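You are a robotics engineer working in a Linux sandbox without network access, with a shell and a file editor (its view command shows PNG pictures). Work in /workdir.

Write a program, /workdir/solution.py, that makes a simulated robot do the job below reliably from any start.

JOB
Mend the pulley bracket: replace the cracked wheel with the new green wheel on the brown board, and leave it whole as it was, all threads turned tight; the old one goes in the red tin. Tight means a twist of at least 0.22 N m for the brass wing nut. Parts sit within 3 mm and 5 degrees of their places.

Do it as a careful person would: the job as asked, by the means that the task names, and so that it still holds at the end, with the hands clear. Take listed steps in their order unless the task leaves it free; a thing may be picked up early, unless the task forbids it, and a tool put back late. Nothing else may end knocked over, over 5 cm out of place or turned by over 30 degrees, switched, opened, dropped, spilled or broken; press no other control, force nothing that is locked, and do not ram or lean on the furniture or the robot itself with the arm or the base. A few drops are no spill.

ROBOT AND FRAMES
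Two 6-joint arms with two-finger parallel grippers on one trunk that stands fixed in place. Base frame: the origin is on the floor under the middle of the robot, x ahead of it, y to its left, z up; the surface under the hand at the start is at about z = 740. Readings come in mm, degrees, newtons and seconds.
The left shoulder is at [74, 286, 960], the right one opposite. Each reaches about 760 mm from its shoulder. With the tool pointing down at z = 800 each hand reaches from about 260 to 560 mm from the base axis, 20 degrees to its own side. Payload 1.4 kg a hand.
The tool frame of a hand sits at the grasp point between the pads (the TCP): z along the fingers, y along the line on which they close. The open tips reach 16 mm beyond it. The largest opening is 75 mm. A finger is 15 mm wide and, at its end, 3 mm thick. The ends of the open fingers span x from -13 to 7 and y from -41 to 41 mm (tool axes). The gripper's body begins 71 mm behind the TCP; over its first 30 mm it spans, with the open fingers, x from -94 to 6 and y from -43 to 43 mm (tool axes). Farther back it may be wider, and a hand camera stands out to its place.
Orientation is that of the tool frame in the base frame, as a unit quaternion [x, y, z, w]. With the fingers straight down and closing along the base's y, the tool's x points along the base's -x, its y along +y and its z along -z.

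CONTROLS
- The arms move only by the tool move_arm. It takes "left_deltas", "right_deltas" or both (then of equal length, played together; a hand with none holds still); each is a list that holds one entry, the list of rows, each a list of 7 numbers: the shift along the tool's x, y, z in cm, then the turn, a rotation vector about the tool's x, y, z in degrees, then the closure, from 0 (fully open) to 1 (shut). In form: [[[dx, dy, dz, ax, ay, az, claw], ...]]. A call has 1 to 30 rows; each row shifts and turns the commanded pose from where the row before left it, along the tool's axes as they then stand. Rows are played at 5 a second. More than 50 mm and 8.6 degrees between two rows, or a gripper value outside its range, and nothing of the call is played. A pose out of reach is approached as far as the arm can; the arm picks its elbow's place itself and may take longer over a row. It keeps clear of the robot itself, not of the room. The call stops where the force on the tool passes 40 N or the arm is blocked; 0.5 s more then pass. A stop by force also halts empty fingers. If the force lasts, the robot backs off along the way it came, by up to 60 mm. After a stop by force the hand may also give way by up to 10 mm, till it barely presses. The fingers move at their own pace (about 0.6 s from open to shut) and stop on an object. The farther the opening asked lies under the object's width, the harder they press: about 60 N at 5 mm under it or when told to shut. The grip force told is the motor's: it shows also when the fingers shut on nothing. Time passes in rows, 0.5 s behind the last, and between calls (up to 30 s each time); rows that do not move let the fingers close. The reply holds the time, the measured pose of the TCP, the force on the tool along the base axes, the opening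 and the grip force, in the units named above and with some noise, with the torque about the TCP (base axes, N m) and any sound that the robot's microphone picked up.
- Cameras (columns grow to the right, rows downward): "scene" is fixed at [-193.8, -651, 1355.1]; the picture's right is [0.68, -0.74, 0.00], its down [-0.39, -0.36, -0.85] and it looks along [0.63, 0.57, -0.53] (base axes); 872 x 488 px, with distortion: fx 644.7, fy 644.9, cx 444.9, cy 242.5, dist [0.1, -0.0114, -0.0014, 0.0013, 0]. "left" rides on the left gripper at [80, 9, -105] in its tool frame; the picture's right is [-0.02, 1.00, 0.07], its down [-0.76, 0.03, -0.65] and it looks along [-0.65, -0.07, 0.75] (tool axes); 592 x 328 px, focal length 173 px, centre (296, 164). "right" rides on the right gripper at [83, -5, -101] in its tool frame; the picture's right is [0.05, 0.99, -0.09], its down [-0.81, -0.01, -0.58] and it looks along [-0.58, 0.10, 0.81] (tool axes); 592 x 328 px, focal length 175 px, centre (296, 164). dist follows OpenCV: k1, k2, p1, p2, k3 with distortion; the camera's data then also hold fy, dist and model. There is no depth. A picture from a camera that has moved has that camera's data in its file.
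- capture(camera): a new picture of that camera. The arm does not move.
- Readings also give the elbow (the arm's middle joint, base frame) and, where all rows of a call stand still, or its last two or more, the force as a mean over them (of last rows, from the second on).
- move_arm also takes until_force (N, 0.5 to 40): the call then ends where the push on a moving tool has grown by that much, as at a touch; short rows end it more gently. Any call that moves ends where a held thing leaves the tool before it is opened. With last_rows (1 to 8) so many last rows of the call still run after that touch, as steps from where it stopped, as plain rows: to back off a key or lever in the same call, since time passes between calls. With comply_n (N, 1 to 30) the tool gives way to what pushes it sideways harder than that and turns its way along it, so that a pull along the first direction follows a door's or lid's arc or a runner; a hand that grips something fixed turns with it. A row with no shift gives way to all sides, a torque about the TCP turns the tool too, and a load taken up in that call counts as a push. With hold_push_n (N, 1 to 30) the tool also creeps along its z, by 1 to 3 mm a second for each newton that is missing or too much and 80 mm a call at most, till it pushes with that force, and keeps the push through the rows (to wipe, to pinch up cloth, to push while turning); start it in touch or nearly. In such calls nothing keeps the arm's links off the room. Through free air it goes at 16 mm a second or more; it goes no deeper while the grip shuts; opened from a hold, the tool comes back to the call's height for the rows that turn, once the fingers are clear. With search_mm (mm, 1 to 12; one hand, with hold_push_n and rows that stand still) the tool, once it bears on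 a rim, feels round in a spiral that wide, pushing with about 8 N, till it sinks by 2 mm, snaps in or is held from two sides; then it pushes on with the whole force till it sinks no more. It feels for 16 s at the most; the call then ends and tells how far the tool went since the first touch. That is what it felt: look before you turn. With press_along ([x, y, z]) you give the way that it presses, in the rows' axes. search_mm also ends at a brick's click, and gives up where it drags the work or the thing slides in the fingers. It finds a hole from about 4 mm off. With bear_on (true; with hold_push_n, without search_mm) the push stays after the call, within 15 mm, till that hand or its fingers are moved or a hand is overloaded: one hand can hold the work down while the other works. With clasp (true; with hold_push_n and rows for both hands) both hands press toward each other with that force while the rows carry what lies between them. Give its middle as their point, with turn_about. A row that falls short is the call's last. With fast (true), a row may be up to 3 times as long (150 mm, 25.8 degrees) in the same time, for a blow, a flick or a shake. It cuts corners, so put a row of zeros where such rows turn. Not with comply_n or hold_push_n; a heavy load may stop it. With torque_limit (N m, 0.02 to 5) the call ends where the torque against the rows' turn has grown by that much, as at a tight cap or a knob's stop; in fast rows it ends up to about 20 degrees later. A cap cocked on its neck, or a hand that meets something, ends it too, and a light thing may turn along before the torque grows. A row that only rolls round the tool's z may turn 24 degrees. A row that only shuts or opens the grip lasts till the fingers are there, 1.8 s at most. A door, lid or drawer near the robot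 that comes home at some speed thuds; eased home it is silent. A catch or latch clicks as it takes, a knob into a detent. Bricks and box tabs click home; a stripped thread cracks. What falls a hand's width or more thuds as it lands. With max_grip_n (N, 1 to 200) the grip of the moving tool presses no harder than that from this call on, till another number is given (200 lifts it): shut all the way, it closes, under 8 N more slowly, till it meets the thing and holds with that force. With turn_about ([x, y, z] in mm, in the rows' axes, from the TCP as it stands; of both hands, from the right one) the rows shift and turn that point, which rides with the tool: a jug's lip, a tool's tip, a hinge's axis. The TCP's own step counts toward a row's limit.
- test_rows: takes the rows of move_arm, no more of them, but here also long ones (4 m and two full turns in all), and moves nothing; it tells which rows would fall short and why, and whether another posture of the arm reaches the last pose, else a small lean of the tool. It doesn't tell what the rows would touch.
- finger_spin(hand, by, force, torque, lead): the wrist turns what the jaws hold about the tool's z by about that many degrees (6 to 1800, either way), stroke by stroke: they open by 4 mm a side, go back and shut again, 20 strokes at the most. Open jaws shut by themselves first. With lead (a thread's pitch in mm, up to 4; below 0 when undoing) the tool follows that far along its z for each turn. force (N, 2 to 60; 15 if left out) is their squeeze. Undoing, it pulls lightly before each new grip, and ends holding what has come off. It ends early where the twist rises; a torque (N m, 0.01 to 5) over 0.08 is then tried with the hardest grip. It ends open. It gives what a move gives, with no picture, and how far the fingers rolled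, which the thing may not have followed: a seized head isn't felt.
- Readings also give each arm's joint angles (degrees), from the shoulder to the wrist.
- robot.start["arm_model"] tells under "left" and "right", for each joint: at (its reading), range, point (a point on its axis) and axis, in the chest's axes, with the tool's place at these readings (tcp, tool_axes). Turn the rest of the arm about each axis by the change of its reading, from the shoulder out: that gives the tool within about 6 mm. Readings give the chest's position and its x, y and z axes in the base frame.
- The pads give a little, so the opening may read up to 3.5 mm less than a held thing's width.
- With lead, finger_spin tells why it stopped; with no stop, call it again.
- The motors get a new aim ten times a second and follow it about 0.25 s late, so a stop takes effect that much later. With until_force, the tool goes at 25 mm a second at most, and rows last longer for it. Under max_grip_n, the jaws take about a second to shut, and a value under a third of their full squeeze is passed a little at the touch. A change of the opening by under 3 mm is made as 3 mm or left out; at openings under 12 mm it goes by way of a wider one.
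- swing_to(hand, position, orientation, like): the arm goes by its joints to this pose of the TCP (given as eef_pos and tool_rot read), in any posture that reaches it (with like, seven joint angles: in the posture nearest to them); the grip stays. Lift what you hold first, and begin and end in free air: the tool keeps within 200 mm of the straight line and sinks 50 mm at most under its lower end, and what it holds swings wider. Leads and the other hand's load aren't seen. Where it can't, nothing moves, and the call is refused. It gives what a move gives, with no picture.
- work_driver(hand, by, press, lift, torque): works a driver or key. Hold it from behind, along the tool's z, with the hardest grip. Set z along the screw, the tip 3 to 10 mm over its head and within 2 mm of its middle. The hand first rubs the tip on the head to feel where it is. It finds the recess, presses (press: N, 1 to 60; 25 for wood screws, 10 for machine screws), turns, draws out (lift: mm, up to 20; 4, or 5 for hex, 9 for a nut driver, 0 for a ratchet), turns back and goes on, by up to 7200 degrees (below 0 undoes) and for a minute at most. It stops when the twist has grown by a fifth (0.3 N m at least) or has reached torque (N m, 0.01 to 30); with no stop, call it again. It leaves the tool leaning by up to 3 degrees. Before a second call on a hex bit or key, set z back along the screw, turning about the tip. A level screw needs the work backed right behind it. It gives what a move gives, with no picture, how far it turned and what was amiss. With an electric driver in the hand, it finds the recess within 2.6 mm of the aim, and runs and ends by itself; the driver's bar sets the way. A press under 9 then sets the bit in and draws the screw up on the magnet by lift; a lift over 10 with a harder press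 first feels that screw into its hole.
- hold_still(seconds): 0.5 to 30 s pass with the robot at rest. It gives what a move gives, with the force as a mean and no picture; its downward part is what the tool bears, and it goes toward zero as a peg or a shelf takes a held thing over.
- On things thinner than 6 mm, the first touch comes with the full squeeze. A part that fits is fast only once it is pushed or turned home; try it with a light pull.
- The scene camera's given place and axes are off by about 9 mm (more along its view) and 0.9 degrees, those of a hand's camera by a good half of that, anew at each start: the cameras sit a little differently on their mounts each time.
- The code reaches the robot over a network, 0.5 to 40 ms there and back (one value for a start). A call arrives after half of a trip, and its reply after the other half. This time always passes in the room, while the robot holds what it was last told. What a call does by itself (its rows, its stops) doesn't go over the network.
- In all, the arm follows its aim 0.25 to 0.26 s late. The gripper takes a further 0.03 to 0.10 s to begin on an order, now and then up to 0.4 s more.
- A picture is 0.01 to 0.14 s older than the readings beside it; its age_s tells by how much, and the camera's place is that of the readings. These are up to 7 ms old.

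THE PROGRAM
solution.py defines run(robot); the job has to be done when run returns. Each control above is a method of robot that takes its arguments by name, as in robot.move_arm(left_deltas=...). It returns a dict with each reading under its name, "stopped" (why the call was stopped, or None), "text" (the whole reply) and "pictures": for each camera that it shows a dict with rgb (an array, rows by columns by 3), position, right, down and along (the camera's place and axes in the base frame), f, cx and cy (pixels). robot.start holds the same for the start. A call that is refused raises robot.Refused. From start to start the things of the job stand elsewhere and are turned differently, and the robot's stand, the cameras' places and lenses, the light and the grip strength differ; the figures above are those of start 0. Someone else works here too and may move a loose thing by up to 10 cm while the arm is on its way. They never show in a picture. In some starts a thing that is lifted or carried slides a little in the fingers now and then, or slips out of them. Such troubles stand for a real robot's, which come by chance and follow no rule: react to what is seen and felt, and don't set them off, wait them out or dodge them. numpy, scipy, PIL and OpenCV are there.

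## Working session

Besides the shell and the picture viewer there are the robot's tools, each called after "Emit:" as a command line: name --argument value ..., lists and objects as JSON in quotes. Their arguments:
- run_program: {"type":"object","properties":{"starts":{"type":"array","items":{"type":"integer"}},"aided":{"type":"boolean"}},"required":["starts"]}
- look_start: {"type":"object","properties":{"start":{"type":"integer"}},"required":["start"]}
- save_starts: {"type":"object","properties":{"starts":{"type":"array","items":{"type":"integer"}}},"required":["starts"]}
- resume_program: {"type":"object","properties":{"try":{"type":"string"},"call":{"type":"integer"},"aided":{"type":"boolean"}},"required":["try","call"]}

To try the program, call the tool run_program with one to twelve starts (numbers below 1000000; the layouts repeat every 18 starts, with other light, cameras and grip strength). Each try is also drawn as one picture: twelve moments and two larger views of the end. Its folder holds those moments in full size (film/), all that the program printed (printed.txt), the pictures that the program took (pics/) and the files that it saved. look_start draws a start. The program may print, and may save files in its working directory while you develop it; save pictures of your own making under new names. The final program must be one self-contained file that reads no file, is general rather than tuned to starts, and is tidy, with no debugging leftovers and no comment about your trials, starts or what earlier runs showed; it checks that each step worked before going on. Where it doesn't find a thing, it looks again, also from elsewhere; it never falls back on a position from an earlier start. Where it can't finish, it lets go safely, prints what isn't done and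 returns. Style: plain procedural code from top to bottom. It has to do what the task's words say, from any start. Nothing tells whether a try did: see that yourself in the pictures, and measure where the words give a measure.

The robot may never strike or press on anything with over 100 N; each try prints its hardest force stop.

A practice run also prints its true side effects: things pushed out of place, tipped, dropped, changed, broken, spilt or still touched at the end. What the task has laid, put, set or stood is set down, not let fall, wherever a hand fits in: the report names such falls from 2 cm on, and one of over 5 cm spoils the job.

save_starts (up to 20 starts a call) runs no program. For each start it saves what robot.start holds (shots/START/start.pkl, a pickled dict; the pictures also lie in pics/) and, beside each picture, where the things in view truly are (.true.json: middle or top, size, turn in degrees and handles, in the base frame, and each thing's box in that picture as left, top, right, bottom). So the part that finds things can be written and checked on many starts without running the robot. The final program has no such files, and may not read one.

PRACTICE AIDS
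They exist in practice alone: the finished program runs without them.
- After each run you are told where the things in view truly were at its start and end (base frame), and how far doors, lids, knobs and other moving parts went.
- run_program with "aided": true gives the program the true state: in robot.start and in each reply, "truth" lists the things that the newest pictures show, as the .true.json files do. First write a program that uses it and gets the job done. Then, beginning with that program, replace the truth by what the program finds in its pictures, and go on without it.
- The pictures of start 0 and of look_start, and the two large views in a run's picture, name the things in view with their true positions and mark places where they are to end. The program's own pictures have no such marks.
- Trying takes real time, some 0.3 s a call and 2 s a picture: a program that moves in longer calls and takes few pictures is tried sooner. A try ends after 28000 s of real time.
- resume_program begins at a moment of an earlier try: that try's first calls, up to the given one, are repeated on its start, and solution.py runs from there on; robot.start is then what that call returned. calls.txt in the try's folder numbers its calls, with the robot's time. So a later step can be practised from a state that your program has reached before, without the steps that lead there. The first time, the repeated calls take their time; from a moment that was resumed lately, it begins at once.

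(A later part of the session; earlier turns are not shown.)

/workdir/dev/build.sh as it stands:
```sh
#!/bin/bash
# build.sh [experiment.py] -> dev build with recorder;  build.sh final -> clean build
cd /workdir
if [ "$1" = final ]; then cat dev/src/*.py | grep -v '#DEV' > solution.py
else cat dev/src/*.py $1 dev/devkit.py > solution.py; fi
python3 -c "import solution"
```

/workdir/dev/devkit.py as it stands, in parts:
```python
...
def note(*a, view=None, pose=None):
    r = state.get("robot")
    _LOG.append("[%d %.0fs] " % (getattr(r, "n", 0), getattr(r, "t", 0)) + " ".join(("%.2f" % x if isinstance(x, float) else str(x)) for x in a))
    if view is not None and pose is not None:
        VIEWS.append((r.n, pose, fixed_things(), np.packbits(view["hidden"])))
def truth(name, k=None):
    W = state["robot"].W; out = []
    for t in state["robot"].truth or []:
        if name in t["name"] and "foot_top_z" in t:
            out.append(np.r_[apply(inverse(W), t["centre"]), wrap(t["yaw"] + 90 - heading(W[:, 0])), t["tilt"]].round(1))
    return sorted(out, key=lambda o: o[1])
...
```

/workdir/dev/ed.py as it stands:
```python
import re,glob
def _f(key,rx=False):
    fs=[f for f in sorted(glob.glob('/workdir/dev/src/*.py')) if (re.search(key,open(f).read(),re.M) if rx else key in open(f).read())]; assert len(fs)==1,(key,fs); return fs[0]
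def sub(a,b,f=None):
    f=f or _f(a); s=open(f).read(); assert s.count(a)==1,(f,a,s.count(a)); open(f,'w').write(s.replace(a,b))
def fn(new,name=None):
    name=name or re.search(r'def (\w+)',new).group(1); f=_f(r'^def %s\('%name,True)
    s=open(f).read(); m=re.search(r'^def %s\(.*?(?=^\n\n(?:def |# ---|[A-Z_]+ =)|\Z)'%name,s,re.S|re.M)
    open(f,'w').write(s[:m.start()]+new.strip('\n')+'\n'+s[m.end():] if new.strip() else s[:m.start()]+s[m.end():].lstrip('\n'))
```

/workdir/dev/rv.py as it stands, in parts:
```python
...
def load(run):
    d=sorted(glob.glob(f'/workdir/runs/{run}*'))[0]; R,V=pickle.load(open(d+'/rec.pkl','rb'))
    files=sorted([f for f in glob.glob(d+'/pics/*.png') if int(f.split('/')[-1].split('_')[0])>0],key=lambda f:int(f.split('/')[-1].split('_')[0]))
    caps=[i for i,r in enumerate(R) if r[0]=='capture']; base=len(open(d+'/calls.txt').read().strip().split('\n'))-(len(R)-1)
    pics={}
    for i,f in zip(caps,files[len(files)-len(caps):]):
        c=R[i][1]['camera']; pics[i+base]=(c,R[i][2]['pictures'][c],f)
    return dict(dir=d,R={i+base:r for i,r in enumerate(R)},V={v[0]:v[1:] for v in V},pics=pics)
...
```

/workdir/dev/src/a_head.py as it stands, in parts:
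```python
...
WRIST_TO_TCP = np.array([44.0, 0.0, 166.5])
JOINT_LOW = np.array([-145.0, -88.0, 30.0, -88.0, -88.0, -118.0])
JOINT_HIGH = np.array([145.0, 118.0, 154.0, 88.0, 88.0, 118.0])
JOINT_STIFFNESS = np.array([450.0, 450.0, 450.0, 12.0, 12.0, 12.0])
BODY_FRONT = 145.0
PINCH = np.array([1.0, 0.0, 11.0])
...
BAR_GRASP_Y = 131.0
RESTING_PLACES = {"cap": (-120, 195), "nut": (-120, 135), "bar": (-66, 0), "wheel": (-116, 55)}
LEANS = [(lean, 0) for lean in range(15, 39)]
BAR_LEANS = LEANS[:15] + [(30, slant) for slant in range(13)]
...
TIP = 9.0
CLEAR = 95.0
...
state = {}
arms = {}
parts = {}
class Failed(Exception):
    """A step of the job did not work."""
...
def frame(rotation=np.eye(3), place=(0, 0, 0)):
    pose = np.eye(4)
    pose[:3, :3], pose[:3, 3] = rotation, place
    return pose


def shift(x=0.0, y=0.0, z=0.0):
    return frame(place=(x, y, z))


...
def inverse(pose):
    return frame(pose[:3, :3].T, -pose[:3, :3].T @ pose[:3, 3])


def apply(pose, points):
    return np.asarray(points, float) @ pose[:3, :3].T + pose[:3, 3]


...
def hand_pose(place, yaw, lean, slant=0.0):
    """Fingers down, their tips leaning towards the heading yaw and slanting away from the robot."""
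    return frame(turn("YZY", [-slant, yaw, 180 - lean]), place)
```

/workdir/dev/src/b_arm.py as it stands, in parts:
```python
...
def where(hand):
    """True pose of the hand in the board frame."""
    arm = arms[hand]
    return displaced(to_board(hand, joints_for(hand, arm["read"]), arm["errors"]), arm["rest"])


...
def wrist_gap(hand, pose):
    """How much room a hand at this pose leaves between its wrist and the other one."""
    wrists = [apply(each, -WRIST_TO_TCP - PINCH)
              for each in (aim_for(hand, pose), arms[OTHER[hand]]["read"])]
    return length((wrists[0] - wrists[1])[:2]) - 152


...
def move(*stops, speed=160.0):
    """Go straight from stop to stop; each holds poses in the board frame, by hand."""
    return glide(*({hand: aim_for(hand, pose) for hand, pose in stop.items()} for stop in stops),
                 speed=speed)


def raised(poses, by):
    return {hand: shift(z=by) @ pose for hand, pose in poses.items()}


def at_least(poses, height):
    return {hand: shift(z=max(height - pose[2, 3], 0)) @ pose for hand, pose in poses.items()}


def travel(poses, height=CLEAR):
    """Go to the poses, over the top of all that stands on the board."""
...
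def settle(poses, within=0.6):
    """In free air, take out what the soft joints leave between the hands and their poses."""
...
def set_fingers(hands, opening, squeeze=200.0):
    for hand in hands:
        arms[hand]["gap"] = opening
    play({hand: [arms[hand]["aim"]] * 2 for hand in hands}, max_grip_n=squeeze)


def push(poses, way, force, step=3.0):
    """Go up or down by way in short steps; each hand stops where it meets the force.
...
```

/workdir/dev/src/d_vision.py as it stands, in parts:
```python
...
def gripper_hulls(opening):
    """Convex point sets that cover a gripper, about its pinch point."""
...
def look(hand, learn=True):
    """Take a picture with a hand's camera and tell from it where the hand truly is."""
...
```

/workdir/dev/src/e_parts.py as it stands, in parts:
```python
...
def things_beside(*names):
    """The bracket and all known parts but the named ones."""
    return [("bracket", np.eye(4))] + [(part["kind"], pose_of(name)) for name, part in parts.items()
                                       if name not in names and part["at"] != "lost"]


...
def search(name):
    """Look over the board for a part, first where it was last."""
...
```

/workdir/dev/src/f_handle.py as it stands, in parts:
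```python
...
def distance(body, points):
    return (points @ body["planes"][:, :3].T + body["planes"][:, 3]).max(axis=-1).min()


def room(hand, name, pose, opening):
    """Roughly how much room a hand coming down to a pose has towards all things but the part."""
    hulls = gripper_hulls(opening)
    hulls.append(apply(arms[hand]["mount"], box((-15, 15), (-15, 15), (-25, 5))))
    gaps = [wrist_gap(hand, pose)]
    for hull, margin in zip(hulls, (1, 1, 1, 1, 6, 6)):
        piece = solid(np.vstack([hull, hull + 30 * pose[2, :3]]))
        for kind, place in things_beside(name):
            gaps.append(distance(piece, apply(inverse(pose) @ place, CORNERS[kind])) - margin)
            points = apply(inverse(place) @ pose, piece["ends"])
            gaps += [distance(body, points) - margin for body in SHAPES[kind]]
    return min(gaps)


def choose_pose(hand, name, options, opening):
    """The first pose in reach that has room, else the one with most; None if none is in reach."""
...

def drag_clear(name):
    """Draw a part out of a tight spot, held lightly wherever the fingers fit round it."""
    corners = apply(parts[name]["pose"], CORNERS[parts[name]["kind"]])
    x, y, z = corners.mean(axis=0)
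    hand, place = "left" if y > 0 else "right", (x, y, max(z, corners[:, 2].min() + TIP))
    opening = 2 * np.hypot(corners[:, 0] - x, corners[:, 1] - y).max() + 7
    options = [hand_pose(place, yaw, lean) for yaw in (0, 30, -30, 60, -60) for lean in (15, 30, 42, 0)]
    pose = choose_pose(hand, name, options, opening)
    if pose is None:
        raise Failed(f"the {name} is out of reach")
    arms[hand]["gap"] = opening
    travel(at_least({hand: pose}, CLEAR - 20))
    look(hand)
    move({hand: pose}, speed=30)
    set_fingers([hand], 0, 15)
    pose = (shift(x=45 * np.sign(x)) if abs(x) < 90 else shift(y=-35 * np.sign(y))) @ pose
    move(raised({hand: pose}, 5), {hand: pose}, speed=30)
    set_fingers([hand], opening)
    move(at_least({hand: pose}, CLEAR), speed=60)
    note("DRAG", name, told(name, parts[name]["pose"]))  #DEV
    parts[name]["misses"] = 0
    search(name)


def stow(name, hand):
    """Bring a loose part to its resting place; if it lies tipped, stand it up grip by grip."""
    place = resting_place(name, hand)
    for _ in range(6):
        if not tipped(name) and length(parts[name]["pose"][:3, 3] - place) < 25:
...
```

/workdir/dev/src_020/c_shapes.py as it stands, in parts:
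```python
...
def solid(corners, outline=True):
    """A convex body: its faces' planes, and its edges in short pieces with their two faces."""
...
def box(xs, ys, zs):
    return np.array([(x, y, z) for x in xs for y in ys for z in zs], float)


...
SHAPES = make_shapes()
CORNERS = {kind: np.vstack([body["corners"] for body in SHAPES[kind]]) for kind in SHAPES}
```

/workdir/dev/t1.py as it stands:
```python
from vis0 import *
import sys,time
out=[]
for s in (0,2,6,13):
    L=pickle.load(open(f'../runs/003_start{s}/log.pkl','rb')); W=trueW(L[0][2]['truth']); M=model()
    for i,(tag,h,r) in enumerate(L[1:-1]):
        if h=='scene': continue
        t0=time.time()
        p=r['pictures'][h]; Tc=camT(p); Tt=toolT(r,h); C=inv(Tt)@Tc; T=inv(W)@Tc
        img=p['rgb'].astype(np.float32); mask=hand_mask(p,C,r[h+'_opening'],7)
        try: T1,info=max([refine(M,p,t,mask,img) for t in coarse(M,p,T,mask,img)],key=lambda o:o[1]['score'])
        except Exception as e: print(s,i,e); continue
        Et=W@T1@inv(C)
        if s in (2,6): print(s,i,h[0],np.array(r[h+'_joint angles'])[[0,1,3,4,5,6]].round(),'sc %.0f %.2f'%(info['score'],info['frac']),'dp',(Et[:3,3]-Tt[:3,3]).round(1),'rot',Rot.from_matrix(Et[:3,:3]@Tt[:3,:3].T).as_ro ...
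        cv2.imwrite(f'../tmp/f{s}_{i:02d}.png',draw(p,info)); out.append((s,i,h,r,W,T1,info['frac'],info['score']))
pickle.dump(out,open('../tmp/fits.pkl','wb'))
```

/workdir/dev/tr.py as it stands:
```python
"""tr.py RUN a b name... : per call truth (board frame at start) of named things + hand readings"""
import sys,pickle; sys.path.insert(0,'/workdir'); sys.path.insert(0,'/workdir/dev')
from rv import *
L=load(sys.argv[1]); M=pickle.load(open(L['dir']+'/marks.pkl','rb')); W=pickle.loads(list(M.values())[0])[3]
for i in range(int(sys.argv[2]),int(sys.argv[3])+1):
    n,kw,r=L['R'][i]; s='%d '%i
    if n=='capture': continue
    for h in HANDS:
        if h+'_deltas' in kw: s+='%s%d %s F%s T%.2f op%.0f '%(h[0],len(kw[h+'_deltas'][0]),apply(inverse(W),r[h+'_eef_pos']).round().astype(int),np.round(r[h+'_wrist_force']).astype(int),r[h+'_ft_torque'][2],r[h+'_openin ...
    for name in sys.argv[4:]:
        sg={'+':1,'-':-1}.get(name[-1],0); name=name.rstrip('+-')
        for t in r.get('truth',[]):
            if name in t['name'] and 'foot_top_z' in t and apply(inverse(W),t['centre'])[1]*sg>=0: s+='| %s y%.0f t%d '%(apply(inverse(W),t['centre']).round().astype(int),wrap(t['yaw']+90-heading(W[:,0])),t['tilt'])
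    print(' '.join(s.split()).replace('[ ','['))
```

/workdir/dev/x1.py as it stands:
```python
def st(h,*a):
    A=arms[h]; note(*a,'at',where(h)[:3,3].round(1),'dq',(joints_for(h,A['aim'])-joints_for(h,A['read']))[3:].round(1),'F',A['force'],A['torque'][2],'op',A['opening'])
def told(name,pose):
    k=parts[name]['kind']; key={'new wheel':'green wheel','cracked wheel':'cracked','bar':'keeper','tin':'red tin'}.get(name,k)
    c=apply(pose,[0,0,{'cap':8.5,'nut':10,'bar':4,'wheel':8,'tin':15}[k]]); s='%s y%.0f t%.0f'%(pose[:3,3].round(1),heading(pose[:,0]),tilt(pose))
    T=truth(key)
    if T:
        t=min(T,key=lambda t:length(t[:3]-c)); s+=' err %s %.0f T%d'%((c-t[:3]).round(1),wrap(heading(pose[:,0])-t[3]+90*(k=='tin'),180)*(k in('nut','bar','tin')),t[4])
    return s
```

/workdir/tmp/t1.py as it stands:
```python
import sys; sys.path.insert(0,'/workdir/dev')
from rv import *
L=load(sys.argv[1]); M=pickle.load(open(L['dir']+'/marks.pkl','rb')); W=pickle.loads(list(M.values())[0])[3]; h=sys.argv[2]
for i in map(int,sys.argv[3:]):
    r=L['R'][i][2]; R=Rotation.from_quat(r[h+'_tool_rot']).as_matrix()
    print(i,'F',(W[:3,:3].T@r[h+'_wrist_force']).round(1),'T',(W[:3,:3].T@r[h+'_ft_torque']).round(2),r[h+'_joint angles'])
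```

Emit:
run_program --starts '[42,44,40,41,45,43,46]' --aided true

```text
start 42: the program ran to its end; ended at 494 s after 405 calls; force stops 0; side effects: none; picture: runs/022_start42/film.png
truly, at the start (base frame, mm): green wheel middle [420.0, 265.0, 768.0], turned -76.0 degrees; green wheel middle [435.0, 201.0, 768.0], turned -76.0 degrees; green wheel middle [587.0, -78.0, 760.0], turned 26.0 degrees; green wheel middle [467.0, 73.0, 768.0], turned -76.0 degrees; keeper bar middle [443.0, 169.0, 782.0], turned -76.0 degrees; brass wing nut middle [407.0, 320.0, 796.0], turned -76.0 degrees; thread cap middle [407.0, 320.0, 819.0], turned -76.0 degrees; brass wing nut middle [480.0, 18.0, 796.0], turned -76.0 degrees; thread cap middle [480.0, 18.0, 819.0], turned -76.0 degrees; cracked wheel middle [451.0, 137.0, 768.0], turned -76.0 degrees; red tin top [331.0, 521.0, 758.0], turned 64.0 degrees; hall door lever middle [409.0, -620.0, 1027.0], turned to -0.0 degrees (shut 0.0, open 40.0); washing line bracket middle [443.0, 169.0, 789.0], turned -76.0 degrees; brown board middle [404.0, 160.0, 753.0], turned -76.0 degrees; red tin middle [331.0, 521.0, 769.0], turned 64.0 degrees; hall door middle [128.0, -688.0, 1005.0], turned to 0.0 degrees (shut 0.0, open 100.0)
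truly, at the end (base frame, mm): green wheel middle [421.0, 265.0, 768.0], turned -76.0 degrees; green wheel middle [436.0, 201.0, 768.0], turned -76.0 degrees; green wheel middle [587.0, -78.0, 760.0], turned 26.0 degrees; green wheel middle [467.0, 72.0, 768.0], turned -76.0 degrees; keeper bar middle [444.0, 169.0, 782.0], turned -76.0 degrees; brass wing nut middle [408.0, 319.0, 796.0], turned -76.0 degrees; thread cap middle [255.0, 188.0, 754.0], turned -171.0 degrees; brass wing nut middle [480.0, 18.0, 796.0], turned -76.0 degrees; thread cap middle [374.0, -49.0, 763.0], turned -46.0 degrees; cracked wheel middle [452.0, 136.0, 768.0], turned -76.0 degrees; red tin top [331.0, 520.0, 758.0], turned 64.0 degrees; red tin middle [331.0, 520.0, 769.0], turned 64.0 degrees; washing line bracket middle [444.0, 169.0, 789.0], turned -76.0 degrees; brown board middle [405.0, 160.0, 753.0], turned -76.0 degrees; pulley bracket leaflet middle [631.0, 218.0, 879.0], turned -75.0 degrees
truly, parts that move: hall door lever turns from 0 (shut) to 40 (open) degrees: -0 at the start, -0 to -0 on the way, -0 at the end; hall door turns from 0 (shut) to 100 (open) degrees: 0 at the start, 0 to 0 on the way, 0 at the end
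Gave up because something lay under the fingers.
Not done: again, undo the right nut, again, again, again, undo the left nut, again, again, again

start 44: the program ran to its end; ended at 600 s after 407 calls; force stops 11, the hardest at 50 N; side effects: none; picture: runs/022_start44/film.png
truly, at the start (base frame, mm): green wheel middle [455.0, 168.0, 768.0], turned -87.0 degrees; green wheel middle [458.0, 102.0, 768.0], turned -87.0 degrees; green wheel middle [479.0, -275.0, 762.0], turned 173.0 degrees; green wheel middle [464.0, -30.0, 768.0], turned -87.0 degrees; keeper bar middle [460.0, 69.0, 781.0], turned -87.0 degrees; brass wing nut middle [453.0, 224.0, 795.0], turned -87.0 degrees; thread cap middle [453.0, 224.0, 818.0], turned -87.0 degrees; brass wing nut middle [467.0, -86.0, 795.0], turned -87.0 degrees; thread cap middle [467.0, -86.0, 818.0], turned -87.0 degrees; cracked wheel middle [461.0, 36.0, 768.0], turned -87.0 degrees; red tin top [398.0, 396.0, 758.0], turned 101.0 degrees; hall door lever middle [274.0, -699.0, 1026.0], turned to -0.0 degrees (shut 0.0, open 40.0); washing line bracket middle [460.0, 69.0, 789.0], turned -87.0 degrees; brown board middle [420.0, 67.0, 753.0], turned -87.0 degrees; red tin middle [398.0, 396.0, 769.0], turned 101.0 degrees; hall door middle [-14.0, -712.0, 1005.0], turned to 0.0 degrees (shut 0.0, open 100.0)
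truly, at the end (base frame, mm): green wheel middle [431.0, 162.0, 768.0], turned -91.0 degrees; green wheel middle [430.0, 96.0, 768.0], turned -91.0 degrees; green wheel middle [427.0, -282.0, 762.0], turned 169.0 degrees; green wheel middle [427.0, -36.0, 768.0], turned -91.0 degrees; keeper bar middle [429.0, 63.0, 781.0], turned -91.0 degrees; brass wing nut middle [432.0, 218.0, 795.0], turned -91.0 degrees; thread cap middle [432.0, 218.0, 818.0], turned -91.0 degrees; brass wing nut middle [426.0, -92.0, 796.0], turned 65.0 degrees; thread cap middle [414.0, -102.0, 768.0], turned -69.0 degrees; cracked wheel middle [429.0, 30.0, 768.0], turned -91.0 degrees; red tin top [388.0, 393.0, 758.0], turned 97.0 degrees; red tin middle [388.0, 393.0, 769.0], turned 97.0 degrees; washing line bracket middle [429.0, 63.0, 789.0], turned -91.0 degrees; brown board middle [389.0, 63.0, 753.0], turned -91.0 degrees; pulley bracket leaflet middle [665.0, 93.0, 878.0], turned -93.0 degrees
truly, parts that move: hall door lever turns from 0 (shut) to 40 (open) degrees: -0 at the start, -0 to -0 on the way, -0 at the end; hall door turns from 0 (shut) to 100 (open) degrees: 0 at the start, 0 to 0 on the way, 0 at the end
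Gave up because something lay under the fingers.
Not done: again, pull the left cap off, again, again, again, undo the right nut, again, again, again, undo the left nut, again, again, again

start 40: the program ran to its end; ended at 1264 s after 1049 calls; force stops 0; side effects: none; picture: runs/022_start40/film.png
truly, at the start (base frame, mm): green wheel middle [536.0, 59.0, 770.0], turned -90.0 degrees; green wheel middle [536.0, -7.0, 770.0], turned -90.0 degrees; green wheel middle [473.0, -303.0, 764.0], turned -73.0 degrees; green wheel middle [536.0, -139.0, 770.0], turned -90.0 degrees; keeper bar middle [536.0, -40.0, 783.0], turned -90.0 degrees; brass wing nut middle [536.0, 115.0, 797.0], turned -90.0 degrees; thread cap middle [536.0, 115.0, 820.0], turned -90.0 degrees; brass wing nut middle [537.0, -195.0, 797.0], turned -90.0 degrees; thread cap middle [537.0, -195.0, 820.0], turned -90.0 degrees; cracked wheel middle [536.0, -73.0, 770.0], turned -90.0 degrees; red tin top [502.0, 317.0, 760.0], turned -158.0 degrees; washing line bracket middle [536.0, -40.0, 791.0], turned -90.0 degrees; hall door lever middle [319.0, -799.0, 1028.0], turned to -0.0 degrees (shut 0.0, open 40.0); brown board middle [496.0, -40.0, 755.0], turned -90.0 degrees; red tin middle [502.0, 317.0, 771.0], turned -158.0 degrees; hall door middle [31.0, -800.0, 1007.0], turned to 0.0 degrees (shut 0.0, open 100.0)
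truly, at the end (base frame, mm): green wheel middle [529.0, 61.0, 775.0], turned -88.0 degrees; green wheel middle [531.0, -5.0, 774.0], turned -89.0 degrees; green wheel middle [472.0, -302.0, 764.0], turned -72.0 degrees; green wheel middle [534.0, -137.0, 772.0], turned -89.0 degrees; keeper bar middle [532.0, -38.0, 787.0], turned -89.0 degrees; brass wing nut middle [529.0, 116.0, 803.0], turned -89.0 degrees; thread cap middle [407.0, 160.0, 764.0], turned 163.0 degrees; brass wing nut middle [536.0, -193.0, 798.0], turned -89.0 degrees; thread cap middle [494.0, -213.0, 764.0], turned 161.0 degrees; cracked wheel middle [532.0, -71.0, 773.0], turned -89.0 degrees; red tin top [496.0, 318.0, 760.0], turned -158.0 degrees; red tin middle [496.0, 318.0, 771.0], turned -158.0 degrees; washing line bracket middle [532.0, -38.0, 794.0], turned -89.0 degrees; brown board middle [493.0, -39.0, 755.0], turned -89.0 degrees; pulley bracket leaflet middle [740.0, -60.0, 880.0], turned -92.0 degrees
truly, parts that move: hall door lever turns from 0 (shut) to 40 (open) degrees: -0 at the start, -0 to -0 on the way, -0 at the end; hall door turns from 0 (shut) to 100 (open) degrees: 0 at the start, 0 to 0 on the way, 0 at the end
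Gave up because the left cap is no longer where it was.
Not done: again, again, undo the right nut, again, again, again, undo the left nut, again, again, again

start 41: the program ran to its end; ended at 1093 s after 829 calls; force stops 0; side effects: none; picture: runs/022_start41/film.png
truly, at the start (base frame, mm): green wheel middle [510.0, 110.0, 766.0], turned -84.0 degrees; green wheel middle [517.0, 45.0, 766.0], turned -84.0 degrees; green wheel middle [525.0, -279.0, 760.0], turned -47.0 degrees; green wheel middle [530.0, -87.0, 766.0], turned -84.0 degrees; keeper bar middle [520.0, 12.0, 780.0], turned -84.0 degrees; brass wing nut middle [505.0, 166.0, 794.0], turned -84.0 degrees; thread cap middle [505.0, 166.0, 816.0], turned -84.0 degrees; brass wing nut middle [536.0, -142.0, 794.0], turned -84.0 degrees; thread cap middle [536.0, -142.0, 816.0], turned -84.0 degrees; cracked wheel middle [524.0, -21.0, 766.0], turned -84.0 degrees; red tin top [451.0, 342.0, 756.0], turned -95.0 degrees; red tin middle [451.0, 342.0, 767.0], turned -95.0 degrees; hall door middle [90.0, -794.0, 1003.0], turned to 0.0 degrees (shut 0.0, open 100.0)
truly, at the end (base frame, mm): green wheel middle [510.0, 110.0, 766.0], turned -84.0 degrees; green wheel middle [517.0, 45.0, 766.0], turned -84.0 degrees; green wheel middle [525.0, -279.0, 760.0], turned -47.0 degrees; green wheel middle [530.0, -87.0, 766.0], turned -84.0 degrees; keeper bar middle [520.0, 12.0, 780.0], turned -84.0 degrees; brass wing nut middle [387.0, 133.0, 762.0], turned 155.0 degrees; thread cap middle [404.0, 188.0, 761.0], turned 4.0 degrees; brass wing nut middle [413.0, -132.0, 762.0], turned 25.0 degrees; thread cap middle [421.0, -193.0, 761.0], turned -68.0 degrees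; cracked wheel middle [523.0, -21.0, 766.0], turned -84.0 degrees; red tin middle [451.0, 342.0, 767.0], turned -95.0 degrees; washing line bracket middle [520.0, 12.0, 787.0], turned -84.0 degrees; brown board middle [480.0, 8.0, 751.0], turned -84.0 degrees; pulley bracket leaflet middle [731.0, -17.0, 877.0], turned -78.0 degrees
truly, parts that move: hall door turns from 0 (shut) to 100 (open) degrees: 0 at the start, 0 to 0 on the way, 0 at the end; hall door lever turns from 0 (shut) to 40 (open) degrees: -0 at the start, -0 to -0 on the way, -0 at the end

start 45: the program ran to its end; ended at 504 s after 432 calls; force stops 0; side effects: none; picture: runs/022_start45/film.png
truly, at the start (base frame, mm): green wheel middle [464.0, 154.0, 762.0], turned -90.0 degrees; green wheel middle [464.0, 88.0, 762.0], turned -90.0 degrees; green wheel middle [538.0, -216.0, 754.0], turned -116.0 degrees; green wheel middle [463.0, -44.0, 762.0], turned -90.0 degrees; keeper bar middle [463.0, 55.0, 775.0], turned -90.0 degrees; brass wing nut middle [464.0, 210.0, 789.0], turned -90.0 degrees; thread cap middle [464.0, 210.0, 812.0], turned -90.0 degrees; brass wing nut middle [463.0, -100.0, 789.0], turned -90.0 degrees; thread cap middle [463.0, -100.0, 812.0], turned -90.0 degrees; cracked wheel middle [463.0, 22.0, 762.0], turned -90.0 degrees; red tin top [426.0, 403.0, 752.0], turned 14.0 degrees; washing line bracket middle [463.0, 55.0, 783.0], turned -90.0 degrees; brown board middle [423.0, 55.0, 747.0], turned -90.0 degrees; red tin middle [426.0, 403.0, 763.0], turned 14.0 degrees; pulley bracket leaflet middle [655.0, 83.0, 872.0], turned -89.0 degrees; hall door middle [-49.0, -701.0, 999.0], turned to 0.0 degrees (shut 0.0, open 100.0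)
truly, at the end (base frame, mm): green wheel middle [464.0, 154.0, 762.0], turned -90.0 degrees; green wheel middle [463.0, 88.0, 762.0], turned -90.0 degrees; green wheel middle [538.0, -216.0, 754.0], turned -116.0 degrees; green wheel middle [462.0, -44.0, 762.0], turned -90.0 degrees; keeper bar middle [463.0, 55.0, 775.0], turned -90.0 degrees; brass wing nut middle [464.0, 210.0, 789.0], turned -90.0 degrees; thread cap middle [246.0, 286.0, 747.0], turned 169.0 degrees; brass wing nut middle [462.0, -100.0, 789.0], turned -90.0 degrees; thread cap middle [343.0, -140.0, 756.0], turned -62.0 degrees; cracked wheel middle [463.0, 22.0, 762.0], turned -90.0 degrees; red tin top [426.0, 403.0, 752.0], turned 14.0 degrees; red tin middle [426.0, 403.0, 763.0], turned 14.0 degrees; washing line bracket middle [463.0, 55.0, 783.0], turned -90.0 degrees; brown board middle [423.0, 55.0, 747.0], turned -90.0 degrees; pulley bracket leaflet middle [655.0, 83.0, 872.0], turned -89.0 degrees
truly, parts that move: hall door turns from 0 (shut) to 100 (open) degrees: 0 at the start, 0 to 0 on the way, 0 at the end
Gave up because a move was cut short.
Not done: again, undo the right nut, again, again, again, undo the left nut, again, again, again

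start 43: the program ran to its end; ended at 1034 s after 797 calls; force stops 0; side effects: none; picture: runs/022_start43/film.png
truly, at the start (base frame, mm): green wheel middle [469.0, 52.0, 760.0], turned -92.0 degrees; green wheel middle [466.0, -14.0, 760.0], turned -92.0 degrees; green wheel middle [494.0, -427.0, 754.0], turned -2.0 degrees; green wheel middle [461.0, -146.0, 760.0], turned -92.0 degrees; keeper bar middle [465.0, -47.0, 773.0], turned -92.0 degrees; brass wing nut middle [471.0, 108.0, 787.0], turned -92.0 degrees; thread cap middle [471.0, 108.0, 810.0], turned -92.0 degrees; brass wing nut middle [459.0, -202.0, 787.0], turned -92.0 degrees; thread cap middle [459.0, -202.0, 810.0], turned -92.0 degrees; cracked wheel middle [463.0, -80.0, 760.0], turned -92.0 degrees; red tin top [460.0, 314.0, 750.0], turned 90.0 degrees; washing line bracket middle [465.0, -47.0, 781.0], turned -92.0 degrees; brown board middle [425.0, -45.0, 745.0], turned -92.0 degrees; red tin middle [460.0, 314.0, 761.0], turned 90.0 degrees; hall door middle [-72.0, -786.0, 997.0], turned to 0.0 degrees (shut 0.0, open 100.0)
truly, at the end (base frame, mm): green wheel middle [468.0, 51.0, 760.0], turned -92.0 degrees; green wheel middle [465.0, -15.0, 760.0], turned -92.0 degrees; green wheel middle [494.0, -427.0, 754.0], turned -2.0 degrees; green wheel middle [460.0, -146.0, 760.0], turned -92.0 degrees; keeper bar middle [464.0, -48.0, 773.0], turned -92.0 degrees; brass wing nut middle [342.0, 112.0, 756.0], turned -162.0 degrees; thread cap middle [353.0, 155.0, 754.0], turned 55.0 degrees; brass wing nut middle [338.0, -178.0, 756.0], turned 25.0 degrees; thread cap middle [337.0, -237.0, 754.0], turned -121.0 degrees; cracked wheel middle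 [463.0, -81.0, 760.0], turned -92.0 degrees; red tin top [459.0, 314.0, 750.0], turned 90.0 degrees; red tin middle [459.0, 314.0, 761.0], turned 90.0 degrees; washing line bracket middle [464.0, -47.0, 781.0], turned -92.0 degrees; brown board middle [425.0, -45.0, 745.0], turned -92.0 degrees; pulley bracket leaflet middle [669.0, 8.0, 870.0], turned -94.0 degrees
truly, parts that move: hall door turns from 0 (shut) to 100 (open) degrees: 0 at the start, 0 to 0 on the way, 0 at the end

start 46: the program ran to its end; ended at 455 s after 414 calls; force stops 0; side effects: none; picture: runs/022_start46/film.png
truly, at the start (base frame, mm): green wheel middle [451.0, 174.0, 757.0], turned -76.0 degrees; green wheel middle [468.0, 110.0, 757.0], turned -76.0 degrees; green wheel middle [547.0, -268.0, 751.0], turned -103.0 degrees; green wheel middle [500.0, -18.0, 757.0], turned -76.0 degrees; keeper bar middle [476.0, 78.0, 771.0], turned -76.0 degrees; brass wing nut middle [438.0, 228.0, 785.0], turned -76.0 degrees; thread cap middle [438.0, 228.0, 808.0], turned -76.0 degrees; brass wing nut middle [514.0, -72.0, 785.0], turned -76.0 degrees; thread cap middle [514.0, -72.0, 808.0], turned -76.0 degrees; cracked wheel middle [484.0, 46.0, 757.0], turned -76.0 degrees; red tin top [353.0, 405.0, 747.0], turned -35.0 degrees; washing line bracket middle [476.0, 78.0, 778.0], turned -76.0 degrees; red tin middle [353.0, 405.0, 758.0], turned -35.0 degrees; brown board middle [437.0, 68.0, 742.0], turned -76.0 degrees; hall door middle [170.0, -783.0, 994.0], turned to 0.0 degrees (shut 0.0, open 100.0); pulley bracket leaflet middle [667.0, 101.0, 868.0], turned -78.0 degrees
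truly, at the end (base frame, mm): green wheel middle [452.0, 173.0, 757.0], turned -76.0 degrees; green wheel middle [468.0, 109.0, 757.0], turned -76.0 degrees; green wheel middle [547.0, -268.0, 751.0], turned -103.0 degrees; green wheel middle [501.0, -19.0, 757.0], turned -76.0 degrees; keeper bar middle [476.0, 77.0, 771.0], turned -76.0 degrees; brass wing nut middle [438.0, 228.0, 785.0], turned -76.0 degrees; thread cap middle [261.0, 250.0, 743.0], turned 158.0 degrees; brass wing nut middle [514.0, -73.0, 785.0], turned -76.0 degrees; thread cap middle [405.0, -130.0, 752.0], turned 71.0 degrees; cracked wheel middle [484.0, 45.0, 757.0], turned -76.0 degrees; red tin top [353.0, 405.0, 747.0], turned -35.0 degrees; red tin middle [353.0, 405.0, 758.0], turned -35.0 degrees; washing line bracket middle [476.0, 77.0, 778.0], turned -76.0 degrees; brown board middle [437.0, 68.0, 742.0], turned -76.0 degrees; pulley bracket leaflet middle [667.0, 101.0, 868.0], turned -78.0 degrees
truly, parts that move: hall door turns from 0 (shut) to 100 (open) degrees: 0 at the start, 0 to 0 on the way, 0 at the end
Gave up because a move was cut short.
Not done: again, undo the right nut, again, again, again, undo the left nut, again, again, again
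```

```bash
cd /workdir; cat > dev/ds.py <<'E'
"""ds.py RUN : one line per drop: where it landed, grips, troubles, outcome"""
import sys,glob,re
for d in sorted(glob.glob('/workdir/runs/%s*'%sys.argv[1])):
    cur=None; out=[]
    for l in open(d+'/log.txt',errors='ignore'):
        n=l[1:].split()[0] if l[0]=='[' else 0
        if '] DROP' in l:
            cur=dict(n=n,name=''.join(w[0] for w in l.split('DROP ')[1].split()[:2]),ex=[],g=0,t=0,d=0,ok='FAIL'); out.append(cur)
        if not cur: continue
        if '] examine' in l:
            m=re.search(r'\] (-?[\d.]+) (\d+) \[\s*(\S+)\s+(\S+)\s+(\S+)\s*\] y\S+ t(\d+)',l)
            if m and float(m[1])>0.6: cur['ex'].append(('(%d,%d,%d)'%tuple(float(m[k]) for k in(3,4,5)) if not cur['ex'] else '')+'t'+m[6])
        cur['g']+='] grip ' in l; cur['d']+='DRAG' in l; cur['t']+='TROUBLE' in l and 'dropped' not in l
        if 'STOWED' in l: cur['ok']=''; cur=None
    print(d[-7:],' | '.join('%s %s%s%s%s %s'%(c['n'],c['name'],''.join(c['ex'][:4]),' tr%d'%c['t']*bool(c['t']),' drag%d'%c['d']*bool(c['d']),c['ok']) for c in out))
E
python3 dev/ds.py 022
```

```text
start40 77 rc(-101,-188,0)t0  | 99 rc(-91,-153,7)t90t0  | 151 rc(0,-155,56)t3  | 261 lc(-130,196,7)t90t0  | 309 lc(-47,173,0)t0t12t11t15 tr5 FAIL
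start41 80 rc(-44,-168,0)t0  | 125 rc(-107,-187,0)t0  | 148 rc(-70,-177,0)t0  | 231 lc(-155,164,7)t90t180t90t0  | 337 lc(-181,221,-4)t38t180t90t0  | 441 lc(-98,186,0)t0  | 504 rn(-77,-145,0)t0  | 547 rn(-58,-139,12)t122t90t0  | 630 rn(-85,-145,0)t0  | 711 ln(-72,146,0)t0  | 753 ln(-101,137,0)t0  | 775 ln(-49,149,0)t0t0 drag1 
start42 78 rc(-107,-193,0)t0  | 100 rc(-50,-175,0)t0t0 tr1  | 157 rc(-75,-181,0)t0  | 237 lc(-115,194,0)t0  | 259 lc(-50,165,0)t0t0  | 309 lc(-181,135,0)t90t90t90 tr5 drag2 FAIL
start43 76 rc(-131,-238,7)t90t0  | 125 rc(-82,-179,0)t0  | 166 rc(-52,-171,0)t0  | 244 lc(-83,182,16)t142t90t0  | 319 lc(-118,193,0)t0  | 341 lc(-211,286,0)t90t0 tr1  | 439 rn(-50,-148,0)t0  | 478 rn(-71,-144,0)t0  | 517 rn(-80,-141,0)t0  | 597 ln(-55,174,12)t122t90t90t90 tr2 drag1  | 714 ln(-81,138,0)t0  | 754 ln(-69,159,12)t122t0 
start44 76 rc(-65,-177,0)t0  | 116 rc(-118,-191,0)t0  | 139 rc(-20,-164,6)t0t0t0t147 tr5 drag12 FAIL
start45 79 rc(-62,-174,0)t0  | 121 rc(-66,-177,0)t0  | 161 rc(-77,-179,0)t0  | 242 lc(-188,199,0)t90t0  | 295 lc(-85,143,15)t142t90t0  | 371 lc(-140,322,-10)t109 tr5 FAIL
start46 77 rc(-42,-164,0)t0  | 117 rc(-170,-162,-8)t0  | 159 rc(-100,-179,17)t180t90t0  | 278 lc(-53,173,0)t0t0  | 326 lc(-79,183,0)t0  | 365 lc tr5 FAIL
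```

```bash
cd /workdir; export W=125; echo 40; dev/lr 022_start40 309 420 | grep -v patch | head -12; echo 42; dev/lr 022_start42 309 420 | head -12; echo 44; dev/lr 022_start44 139 200 | head -10; echo 45; dev/lr 022_start45 371 420 | head -8; echo 46; dev/lr 022_start46 365 420 | head -5;  python3 dev/tr.py 022_start44 152 160 cap- nut-
```

```text
40
309 DROP lcap 0.39 [([-123.1, -195.6, 8. , -112.2, 0. ]), ([-48.9, 173.2, 8. , 5.8, 0. ])]
321 examine lcap [-45. 174. 7.] 0.90 82 [-47.7 173.2 0. ] y85 t0 err [1.2 0. 0.5] 0 T0
322 choose llcap 7 [(-0.3, 38, 15)]
322 choose llcap 7 [(-0.3, 38, 15)]
324 see lcap 0.84 29 [-47.7 173.2 0. ] y86 t0 err [1.2 0. 0.5] 0 T0
327 see lcap 0.47 18 [-47.7 173.4 0. ] y86 t0 err [1.2 0.2 0.5] 0 T0
330 grip lcap 15.70 0.06 [-48.1 173.4 0. ] y86 t0 err [6.8 -6.8 0.5] 0 T0 [6.8 -6.7 -9.9]
332 lay lcap [-115.7 193.5 15.1] y30 t1 err [2. -9. 2.6] 0 T2
340 see lcap 0.07 2 [-119.9 195.8 0. ] y30 t0 err [2.9 -6.6 0.5] 0 T0
348 examine lcap [-117. 203. 6.] 0.75 42 [-112.6 201.9 -5.1] y-118 t12 err [8.4 -0.2 -4.8] -0 T0
349 choose llcap 1 [(1.9, -12, 9)]
349 choose llcap 1 [(1.9, -12, 9)]
42
309 DROP lcap 0.27 [([-118.8, -195.6, 9. , 30.4, 0. ]), ([-181.2, 125.1, 0. , -88.6, 88. ])]
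315 patch lcap [-152. 256. -2.] 3.26
321 examine lcap [-152. 256. -2.] 0.26 29 [-157.7 269.4 9. ] y123 t180 err [23.5 144.3 0.5] 0 T88
321 patch lcap [-181. 129. -1.] 0.79
327 examine lcap [-181. 129. -1.] 0.97 78 [-181.7 135.1 -0.6] y99 t90 err [0.4 1.5 -0.6] 0 T88
328 choose llcap 1 [(0.7, -84, -35)]
328 choose llcap 1 [(0.7, -84, -35)]
330 see lcap 1.00 31 [-182.3 135.2 -0.5] y96 t90 err [-0.3 1.6 -0.6] 0 T88
333 see lcap 1.00 36 [-182.3 135.1 -0.5] y105 t91 err [-0.3 1.5 -0.6] 0 T88
333 !!TROUBLE something lay under the fingers
336 choose llcap 1 [(0.7, -84, -35)]
336 choose llcap 1 [(0.7, -84, -35)]
44
139 DROP rcap 0.27 [([-21.4, -164.2, 14. , 24.4, 0. ]), ([0. , 155.2, 64. , -0.6, 0. ])]
147 patch rcap [-155. -212. -1.] 10.46
147 patch rcap [-275. -347. -1.] 0.83
153 examine rcap [-275. -347. -1.] 0.00 0 
157 patch rcap [-152. -413. -1.] 12.74
159 patch rcap [-268. -109. -1.] 3.73
159 patch rcap [-154. -408. -1.] 22.72
163 patch rcap [-155. -111. -1.] 23.63
165 patch rcap [-12. -159. 7.] 0.15
171 examine rcap [-12. -159. 7.] 0.96 77 [-20.2 -164. 6. ] y109 t0 err [1.2 0.2 0.5] 0 T0
45
371 DROP lcap 0.87 [([-119.9, -195.4, 8. , 28.2, 0. ]), ([-218.2, 230.3, -1. , -100.8, 88. ])]
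377 patch lcap [-153. 280. -1.] 11.64
379 patch lcap [-156. 240. -1.] 12.31
379 patch lcap [-219. 228. -1.] 0.92
382 >> lhand out of reach, approached as far as the arm can: row 3 (row 3: the arm would meet the robot's body; short by 15.0
382 !!TROUBLE a move was cut short
386 patch lcap [-153. 285. -1.] 11.04
388 patch lcap [-156. 245. -1.] 13.50
46
365 DROP lcap 0.37 [([-119.9, -184.2, 9. , 146.8, 0. ]), ([-166.2, 219.5, 0. , -126.2, 88. ])]
371 patch lcap [-165. 220. -2.] 0.97
376 >> lhand out of reach, approached as far as the arm can: row 3 (row 3: the arm would meet the robot's body; short by 26.0
376 !!TROUBLE a move was cut short
380 patch lcap [-165. 219. -2.] 0.99
152 r5 [-214 -249 118] F[-1 -2 -1] T0.00 op0 | [-21 -164 14] y24 t0 | [-1 -155 41] y-1 t0
154 r7 [-73 -182 137] F[-2 0 0] T0.02 op0 | [-21 -164 14] y24 t0 | [-1 -155 41] y-1 t0
156 r7 [-152 -308 137] F[2 1 0] T-0.08 op0 | [-21 -164 14] y24 t0 | [-1 -155 41] y-1 t0
158 r4 [-211 -308 136] F[3 0 0] T0.01 op0 | [-21 -164 14] y24 t0 | [-1 -155 41] y-1 t0
160 r11 [-159 -46 137] F[-1 -1 0] T-0.01 op0 | [-21 -164 14] y24 t0 | [-1 -155 41] y-1 t0
```

```bash
cd /workdir; export W=125; dev/lr 022_start44 171 200 | head -8; python3 dev/tr.py 022_start44 172 180 cap- nut-; python3 tmp/t1.py 022_start44 right 175; python3 tmp/t1.py 022_start42 left 332;  python3 tmp/t1.py 022_start45 left 382; python3 tmp/t1.py 022_start46 left 376; python3 dev/tr.py 022_start40 323 333 cap+ bracket; dev/lr 022_start40 349 380 | grep -v 'patch\|choose' | head -6; python3 - <<'E'
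import sys; sys.path.insert(0,'/workdir/dev')
from rv import *
seen=set()
for d in sorted(glob.glob('/workdir/runs/02[012]*')):
    R,V=pickle.load(open(d+'/rec.pkl','rb'))
    for i,(n,kw,r) in enumerate(R):
        if "robot's body" in r['text']:
            h='left' if 'left_deltas' in kw else 'right'; P=frame(Rotation.from_quat(r[h+'_tool_rot']).as_matrix(),r[h+'_eef_pos']); key=(d,tuple((P[:3,3]/30).round()))
            if key not in seen: seen.add(key); print(d[-11:],i,h,P[:3,3].round(),'cam',apply(P,[80,0,-105]).round(),'wrist',apply(P,-WRIST_TO_TCP).round(),np.round(r[h+'_joint angles']))
E
```

```text
171 examine rcap [-12. -159. 7.] 0.96 77 [-20.2 -164. 6. ] y109 t0 err [1.2 0.2 0.5] 0 T0
172 choose rrcap 7 [(-3.5, 25, 15)]
172 choose lrcap 5 [(-30.3, -105, 25)]
172 choose rrcap 3 [(0.2, 0, 42)]
175 >> stopped in row 12 (rhand): the force on the tool passed its limit at 41 N (the readings are from after the stop)
179 DRAG rcap [-20.2 -164. 6. ] y109 t0 err [-5.8 -0.5 0.5] 0 T0
181 patch rcap [-14. -164. 6.] 0.32
187 examine rcap [-14. -164. 6.] 0.85 54 [-14.2 -163.3 6. ] y-3 t0 err [0.2 0.2 0.5] -0 T0
172 l7 [-82 218 120] F[2 1 0] T0.00 op0 r7 [-82 -214 123] F[2 0 1] T-0.02 op0 | [-21 -164 14] y24 t0 | [-1 -155 41] y-1 t0
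173 r8 [-30 -155 91] F[0 0 1] T0.03 op22 | [-21 -164 14] y24 t0 | [-1 -155 41] y-1 t0
175 r12 [-28 -156 46] F[-1 2 5] T0.05 op22 | [-20 -164 14] y24 t0 | [0 -155 41] y0 t0
176 r2 [-32 -157 45] F[0 -2 1] T-0.02 op0 | [-14 -164 14] y19 t0 | [0 -155 41] y0 t0
177 r13 [-79 -154 29] F[-1 0 2] T0.03 op0 | [-14 -164 14] y19 t0 | [0 -155 41] y0 t0
178 r2 [-79 -155 29] F[1 0 1] T0.02 op22 | [-14 -164 14] y19 t0 | [0 -155 41] y0 t0
179 r9 [-79 -154 108] F[0 0 -1] T0.01 op22 | [-14 -164 14] y19 t0 | [0 -155 41] y0 t0
180 r4 [-75 -184 136] F[-3 -2 0] T-0.05 op22 | [-14 -164 14] y19 t0 | [0 -155 41] y0 t0
175 F [-0.8  1.7  5.4] T [ 0.01 -0.06  0.05] [34.9, 27.2, 0.0, 126.1, -14.8, 111.9, 28.4]
332 F [-1.6 -1.8 13.3] T [-1.45 -0.39 -0.09] [37.6, 44.5, 0.0, 116.2, 55.1, 110.3, -27.3]
382 F [ 1.   0.2 -0.7] T [ 0.05 -0.03  0.01] [15.8, -13.6, 0.0, 144.0, 38.1, 94.8, 15.6]
376 F [ 0.9 -0.5 -0.7] T [0.02 0.01 0.03] [1.6, -15.3, 0.0, 145.3, 35.9, 92.9, 15.5]
323 l8 [-50 175 48] F[-2 0 0] T0.02 op32 | [-49 173 8] y6 t0 | [0 0 35] y-0 t0 | [203 -21 124] y-2 t0
325 l1 [-51 173 46] F[-2 1 0] T0.00 op32 | [-49 173 8] y6 t0 | [0 0 35] y-0 t0 | [203 -21 124] y-2 t0
326 l3 [-52 173 20] F[1 0 0] T-0.06 op32 | [-49 173 8] y6 t0 | [0 0 35] y-0 t0 | [203 -21 124] y-2 t0
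328 l1 [-52 172 20] F[-1 1 1] T-0.04 op32 | [-49 173 8] y6 t0 | [0 0 35] y-0 t0 | [203 -21 124] y-2 t0
329 l2 [-57 179 19] F[-7 0 1] T-1.01 op16 | [-55 180 8] y7 t0 | [0 0 35] y-0 t0 | [203 -21 124] y-2 t0
331 l14 [-121 203 33] F[0 -1 2] T0.02 op14 | [-118 202 22] y-49 t2 | [-4 2 38] y1 t2 | [203 -21 124] y-2 t0
333 l3 [-126 205 22] F[-2 1 1] T0.05 op14 | [-123 202 11] y-49 t1 | [-4 2 38] y1 t2 | [203 -21 124] y-2 t0
351 see lcap 0.66 12 [-112.2 201.9 -5.1] y-118 t12 err [8.9 -0.1 -4.8] -0 T0
353 see lcap 0.42 8 [-112.4 202. -5.1] y-118 t12 err [8.7 0. -4.8] -0 T0
355 grip lcap 13.80 1.00 [-112.5 201.3 -5.1] y-118 t12 err [8.7 0.3 -4.8] -0 T0 [0.8 -0.1 -11.8]
357 lay lcap [-121.1 192.8 13.8] y-163 t2 err [6.9 -1. -4.7] -0 T15
362 lay rolled [-121.9 197.8 -0.4] y-164 t2 err [7.1 -0.9 -4.9] -0 T14
376 examine lcap [-125. 201. 6.] 0.73 42 [-120.8 200.2 -5.6] y169 t11 err [8.6 -0.8 -5.3] 0 T0
020_start47 105 right [ 238. -263.  878.] cam [ 136. -244.  960.] wrist [ 239. -267. 1051.] [ 11. -21.   0. 144.  43.  94.  22.]
021_start42 266 left [285. 298. 816.] cam [168. 262. 866.] wrist [242. 279. 981.] [  7. -12.   0. 159.   6. 103.  19.]
021_start42 290 left [287. 291. 815.] cam [176. 236. 862.] wrist [246. 262. 979.] [ 12. -10.   0. 157.   8. 110.  31.]
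021_start44 266 right [ 291. -193.  849.] cam [ 173. -135.  866.] wrist [ 206. -167.  997.] [ 42. -11.   0. 153.  14. 130.  63.]
022_start43 354 left [265. 285. 866.] cam [155. 288. 938.] wrist [ 251.  286. 1037.] [  4. -18.   0. 146.  32.  91.   3.]
022_start45 382 left [243. 250. 859.] cam [143. 247. 945.] wrist [ 251.  246. 1031.] [ 16. -14.   0. 144.  38.  95.  16.]
022_start46 376 left [254. 291. 859.] cam [153. 267. 941.] wrist [ 254.  295. 1031.] [  2. -15.   0. 145.  36.  93.  16.]
```

```bash
cd /workdir; cat > tmp/e1.py <<'E'
import sys; sys.path.insert(0,'/workdir/dev')
from ed import *
sub("118.0, 154.0,","118.0, 165.0,")
sub("BODY_FRONT = 145.0","BODY_FRONT = 176.0")
sub('"cap": (-120, 195)','"cap": (-108, 198)')
sub("LEANS = [(lean, 0) for lean in range(15, 39)]","LEANS = [(lean, 0) for lean in (*range(15, 39), 10, 5, 0)]")
fn('''
def room(hand, name, pose, opening):
    """Roughly how much room all things but the part leave a hand that comes down and shuts."""
    sweeps = list(map(np.vstack, zip(gripper_hulls(opening), gripper_hulls(max(opening - 19, 12)))))
    sweeps.append(apply(arms[hand]["mount"], box((-15, 15), (-15, 15), (-25, 5))))
    gaps = [wrist_gap(hand, pose)]
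    for sweep, margin in zip(sweeps, (1, 1, 2, 2, 12, 6)):
        piece = solid(np.vstack([sweep, sweep + 30 * pose[2, :3]]))
        for kind, place in things_beside(name):
            edges = np.vstack([body["ends"] for body in SHAPES[kind]])
            gaps.append(distance(piece, apply(inverse(pose) @ place, edges)) - margin)
            edges = apply(inverse(place) @ pose, piece["ends"])
            gaps += [distance(body, edges) - margin for body in SHAPES[kind]]
    return min(gaps)
''')
fn('''
def drag_clear(name):
    """Draw a part out of a tight spot, held lightly wherever the fingers fit round it."""
    corners = apply(parts[name]["pose"], CORNERS[parts[name]["kind"]])
    x, y, z = corners.mean(axis=0)
    hand, place = "left" if y > 0 else "right", (x, y, max(z, corners[:, 2].min() + TIP))
    opening = 2 * np.hypot(corners[:, 0] - x, corners[:, 1] - y).max() + 8
    options = [hand_pose(place, yaw, lean) for yaw in (0, 30, -30, 60, -60) for lean in (15, 30, 40, 0)]
    pose = choose_pose(hand, name, options, opening)
    if pose is None:
        raise Failed(f"the {name} is out of reach")
    arms[hand]["gap"] = opening
    travel(raised({hand: pose}, 45))
    look(hand)
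    settle(raised({hand: pose}, 45))
    parts[name].update(at="lost", misses=0)
    push(raised({hand: pose}, 45), -45, 8)
    if where(hand)[2, 3] > corners[:, 2].max():
        raise Failed(f"the fingers do not fit round the {name}")
    set_fingers([hand], 0, 5)
    away = shift(x=45 * np.sign(x)) if abs(x) < 90 else shift(y=-35 * np.sign(y))
    pose = away @ where(hand)
    move(raised({hand: pose}, 5), {hand: pose}, speed=30)
    set_fingers([hand], opening)
    move(at_least({hand: pose}, CLEAR), speed=60)
    note("DRAG", name, told(name, parts[name]["pose"]))  #DEV
    search(name)
''')
E
python3 tmp/e1.py; cp dev/x1.py dev/x4.py; cat >> dev/x4.py <<'E'
_play=play
BUDGET={'bar':(3,0.5),'wheel':(2,0.8),'cap':(0,0),'nut':(0,0)}
def play(tracks,**o):
    rng=state.setdefault('rng',np.random.default_rng(int(abs(np.prod(state['robot'].start['left_eef_pos'])))))
    hs=[h for h in tracks if arms[h]['load'] and arms[h]['opening']>5]; n=len(next(iter(tracks.values())))
    if hs and n>=6:
        h=hs[rng.integers(len(hs))]; name=arms[h]['load']; kind=parts[name]['kind']
        if state.get(('n',name),0)<BUDGET[kind][0] and rng.random()<BUDGET[kind][1]*(0.4 if kind=='bar' and len(hs)==1 else 1):
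            state['n',name]=state.get(('n',name),0)+1; k=rng.integers(2,n)
            _play({g:t[:k] for g,t in tracks.items()}); arms[h]['gap']=arms[h]['opening']+7
            _play({g:t[k:k+2] for g,t in tracks.items()})
            if len(hs)==2: move(raised({h:where(h)},12))
            set_fingers([h],0,40)
            note('DROP',name,h,k,n,truth({'new wheel':'green wheel','cracked wheel':'cracked','bar':'keeper'}.get(name,kind)))
            return False
    return _play(tracks,**o)
E
dev/build.sh dev/x1.py; dev/fk 6 11; grep -a "choose\|DRAG" tmp/fake/6/log.txt | cut -d']' -f2- | tr -d '\n' | sed 's/ choose//g; s/right /r/g; s/left /l/g'; tail -1 tmp/fake/6/log.txt; dev/build.sh dev/x4.py
```

```text
11 t 587 [420 567s] ===== push the left cap on thread [-13, -13] caps [True, True]
6 t 615 [446 595s] ===== push the left cap on thread [-13, -13] caps [True, True]
 rrcap 1 [(1.5, 0, 15)] llcap 1 [(1.5, 0, 15)] lbar 1 [(6.0, -89, 15)] rbar 1 [(6.4, 90, 25)] lcracked wheel 1 [(4.6, -36, 15)] lcracked wheel 1 [(4.6, -36, 15)] rnew wheel 1 [(8.0, 0, 25)] rnew wheel 1 [(8.0, 0, 25)] rnew wheel 1 [(2.2, 39, 40)] rnew wheel 1 [(2.8, 39, 27)] lbar 1 [(1.5, -89, 15)] rbar 1 [(0.8, -269, 25)] rrnut 1 [(2.5, 31, 15)] rrnut 1 [(2.5, 31, 15)] llnut 1 [(2.5, -20, 15)] llnut 1 [(2.5, -20, 15)] rrcap 1 [(3.5, 23, 15)] rrcap 1 [(3.5, 23, 15)] llcap 1 [(3.5, -5, 15)] llcap 1 [(3.5, -5, 15)][469 615s] real 47.95 cpu 47.89
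```

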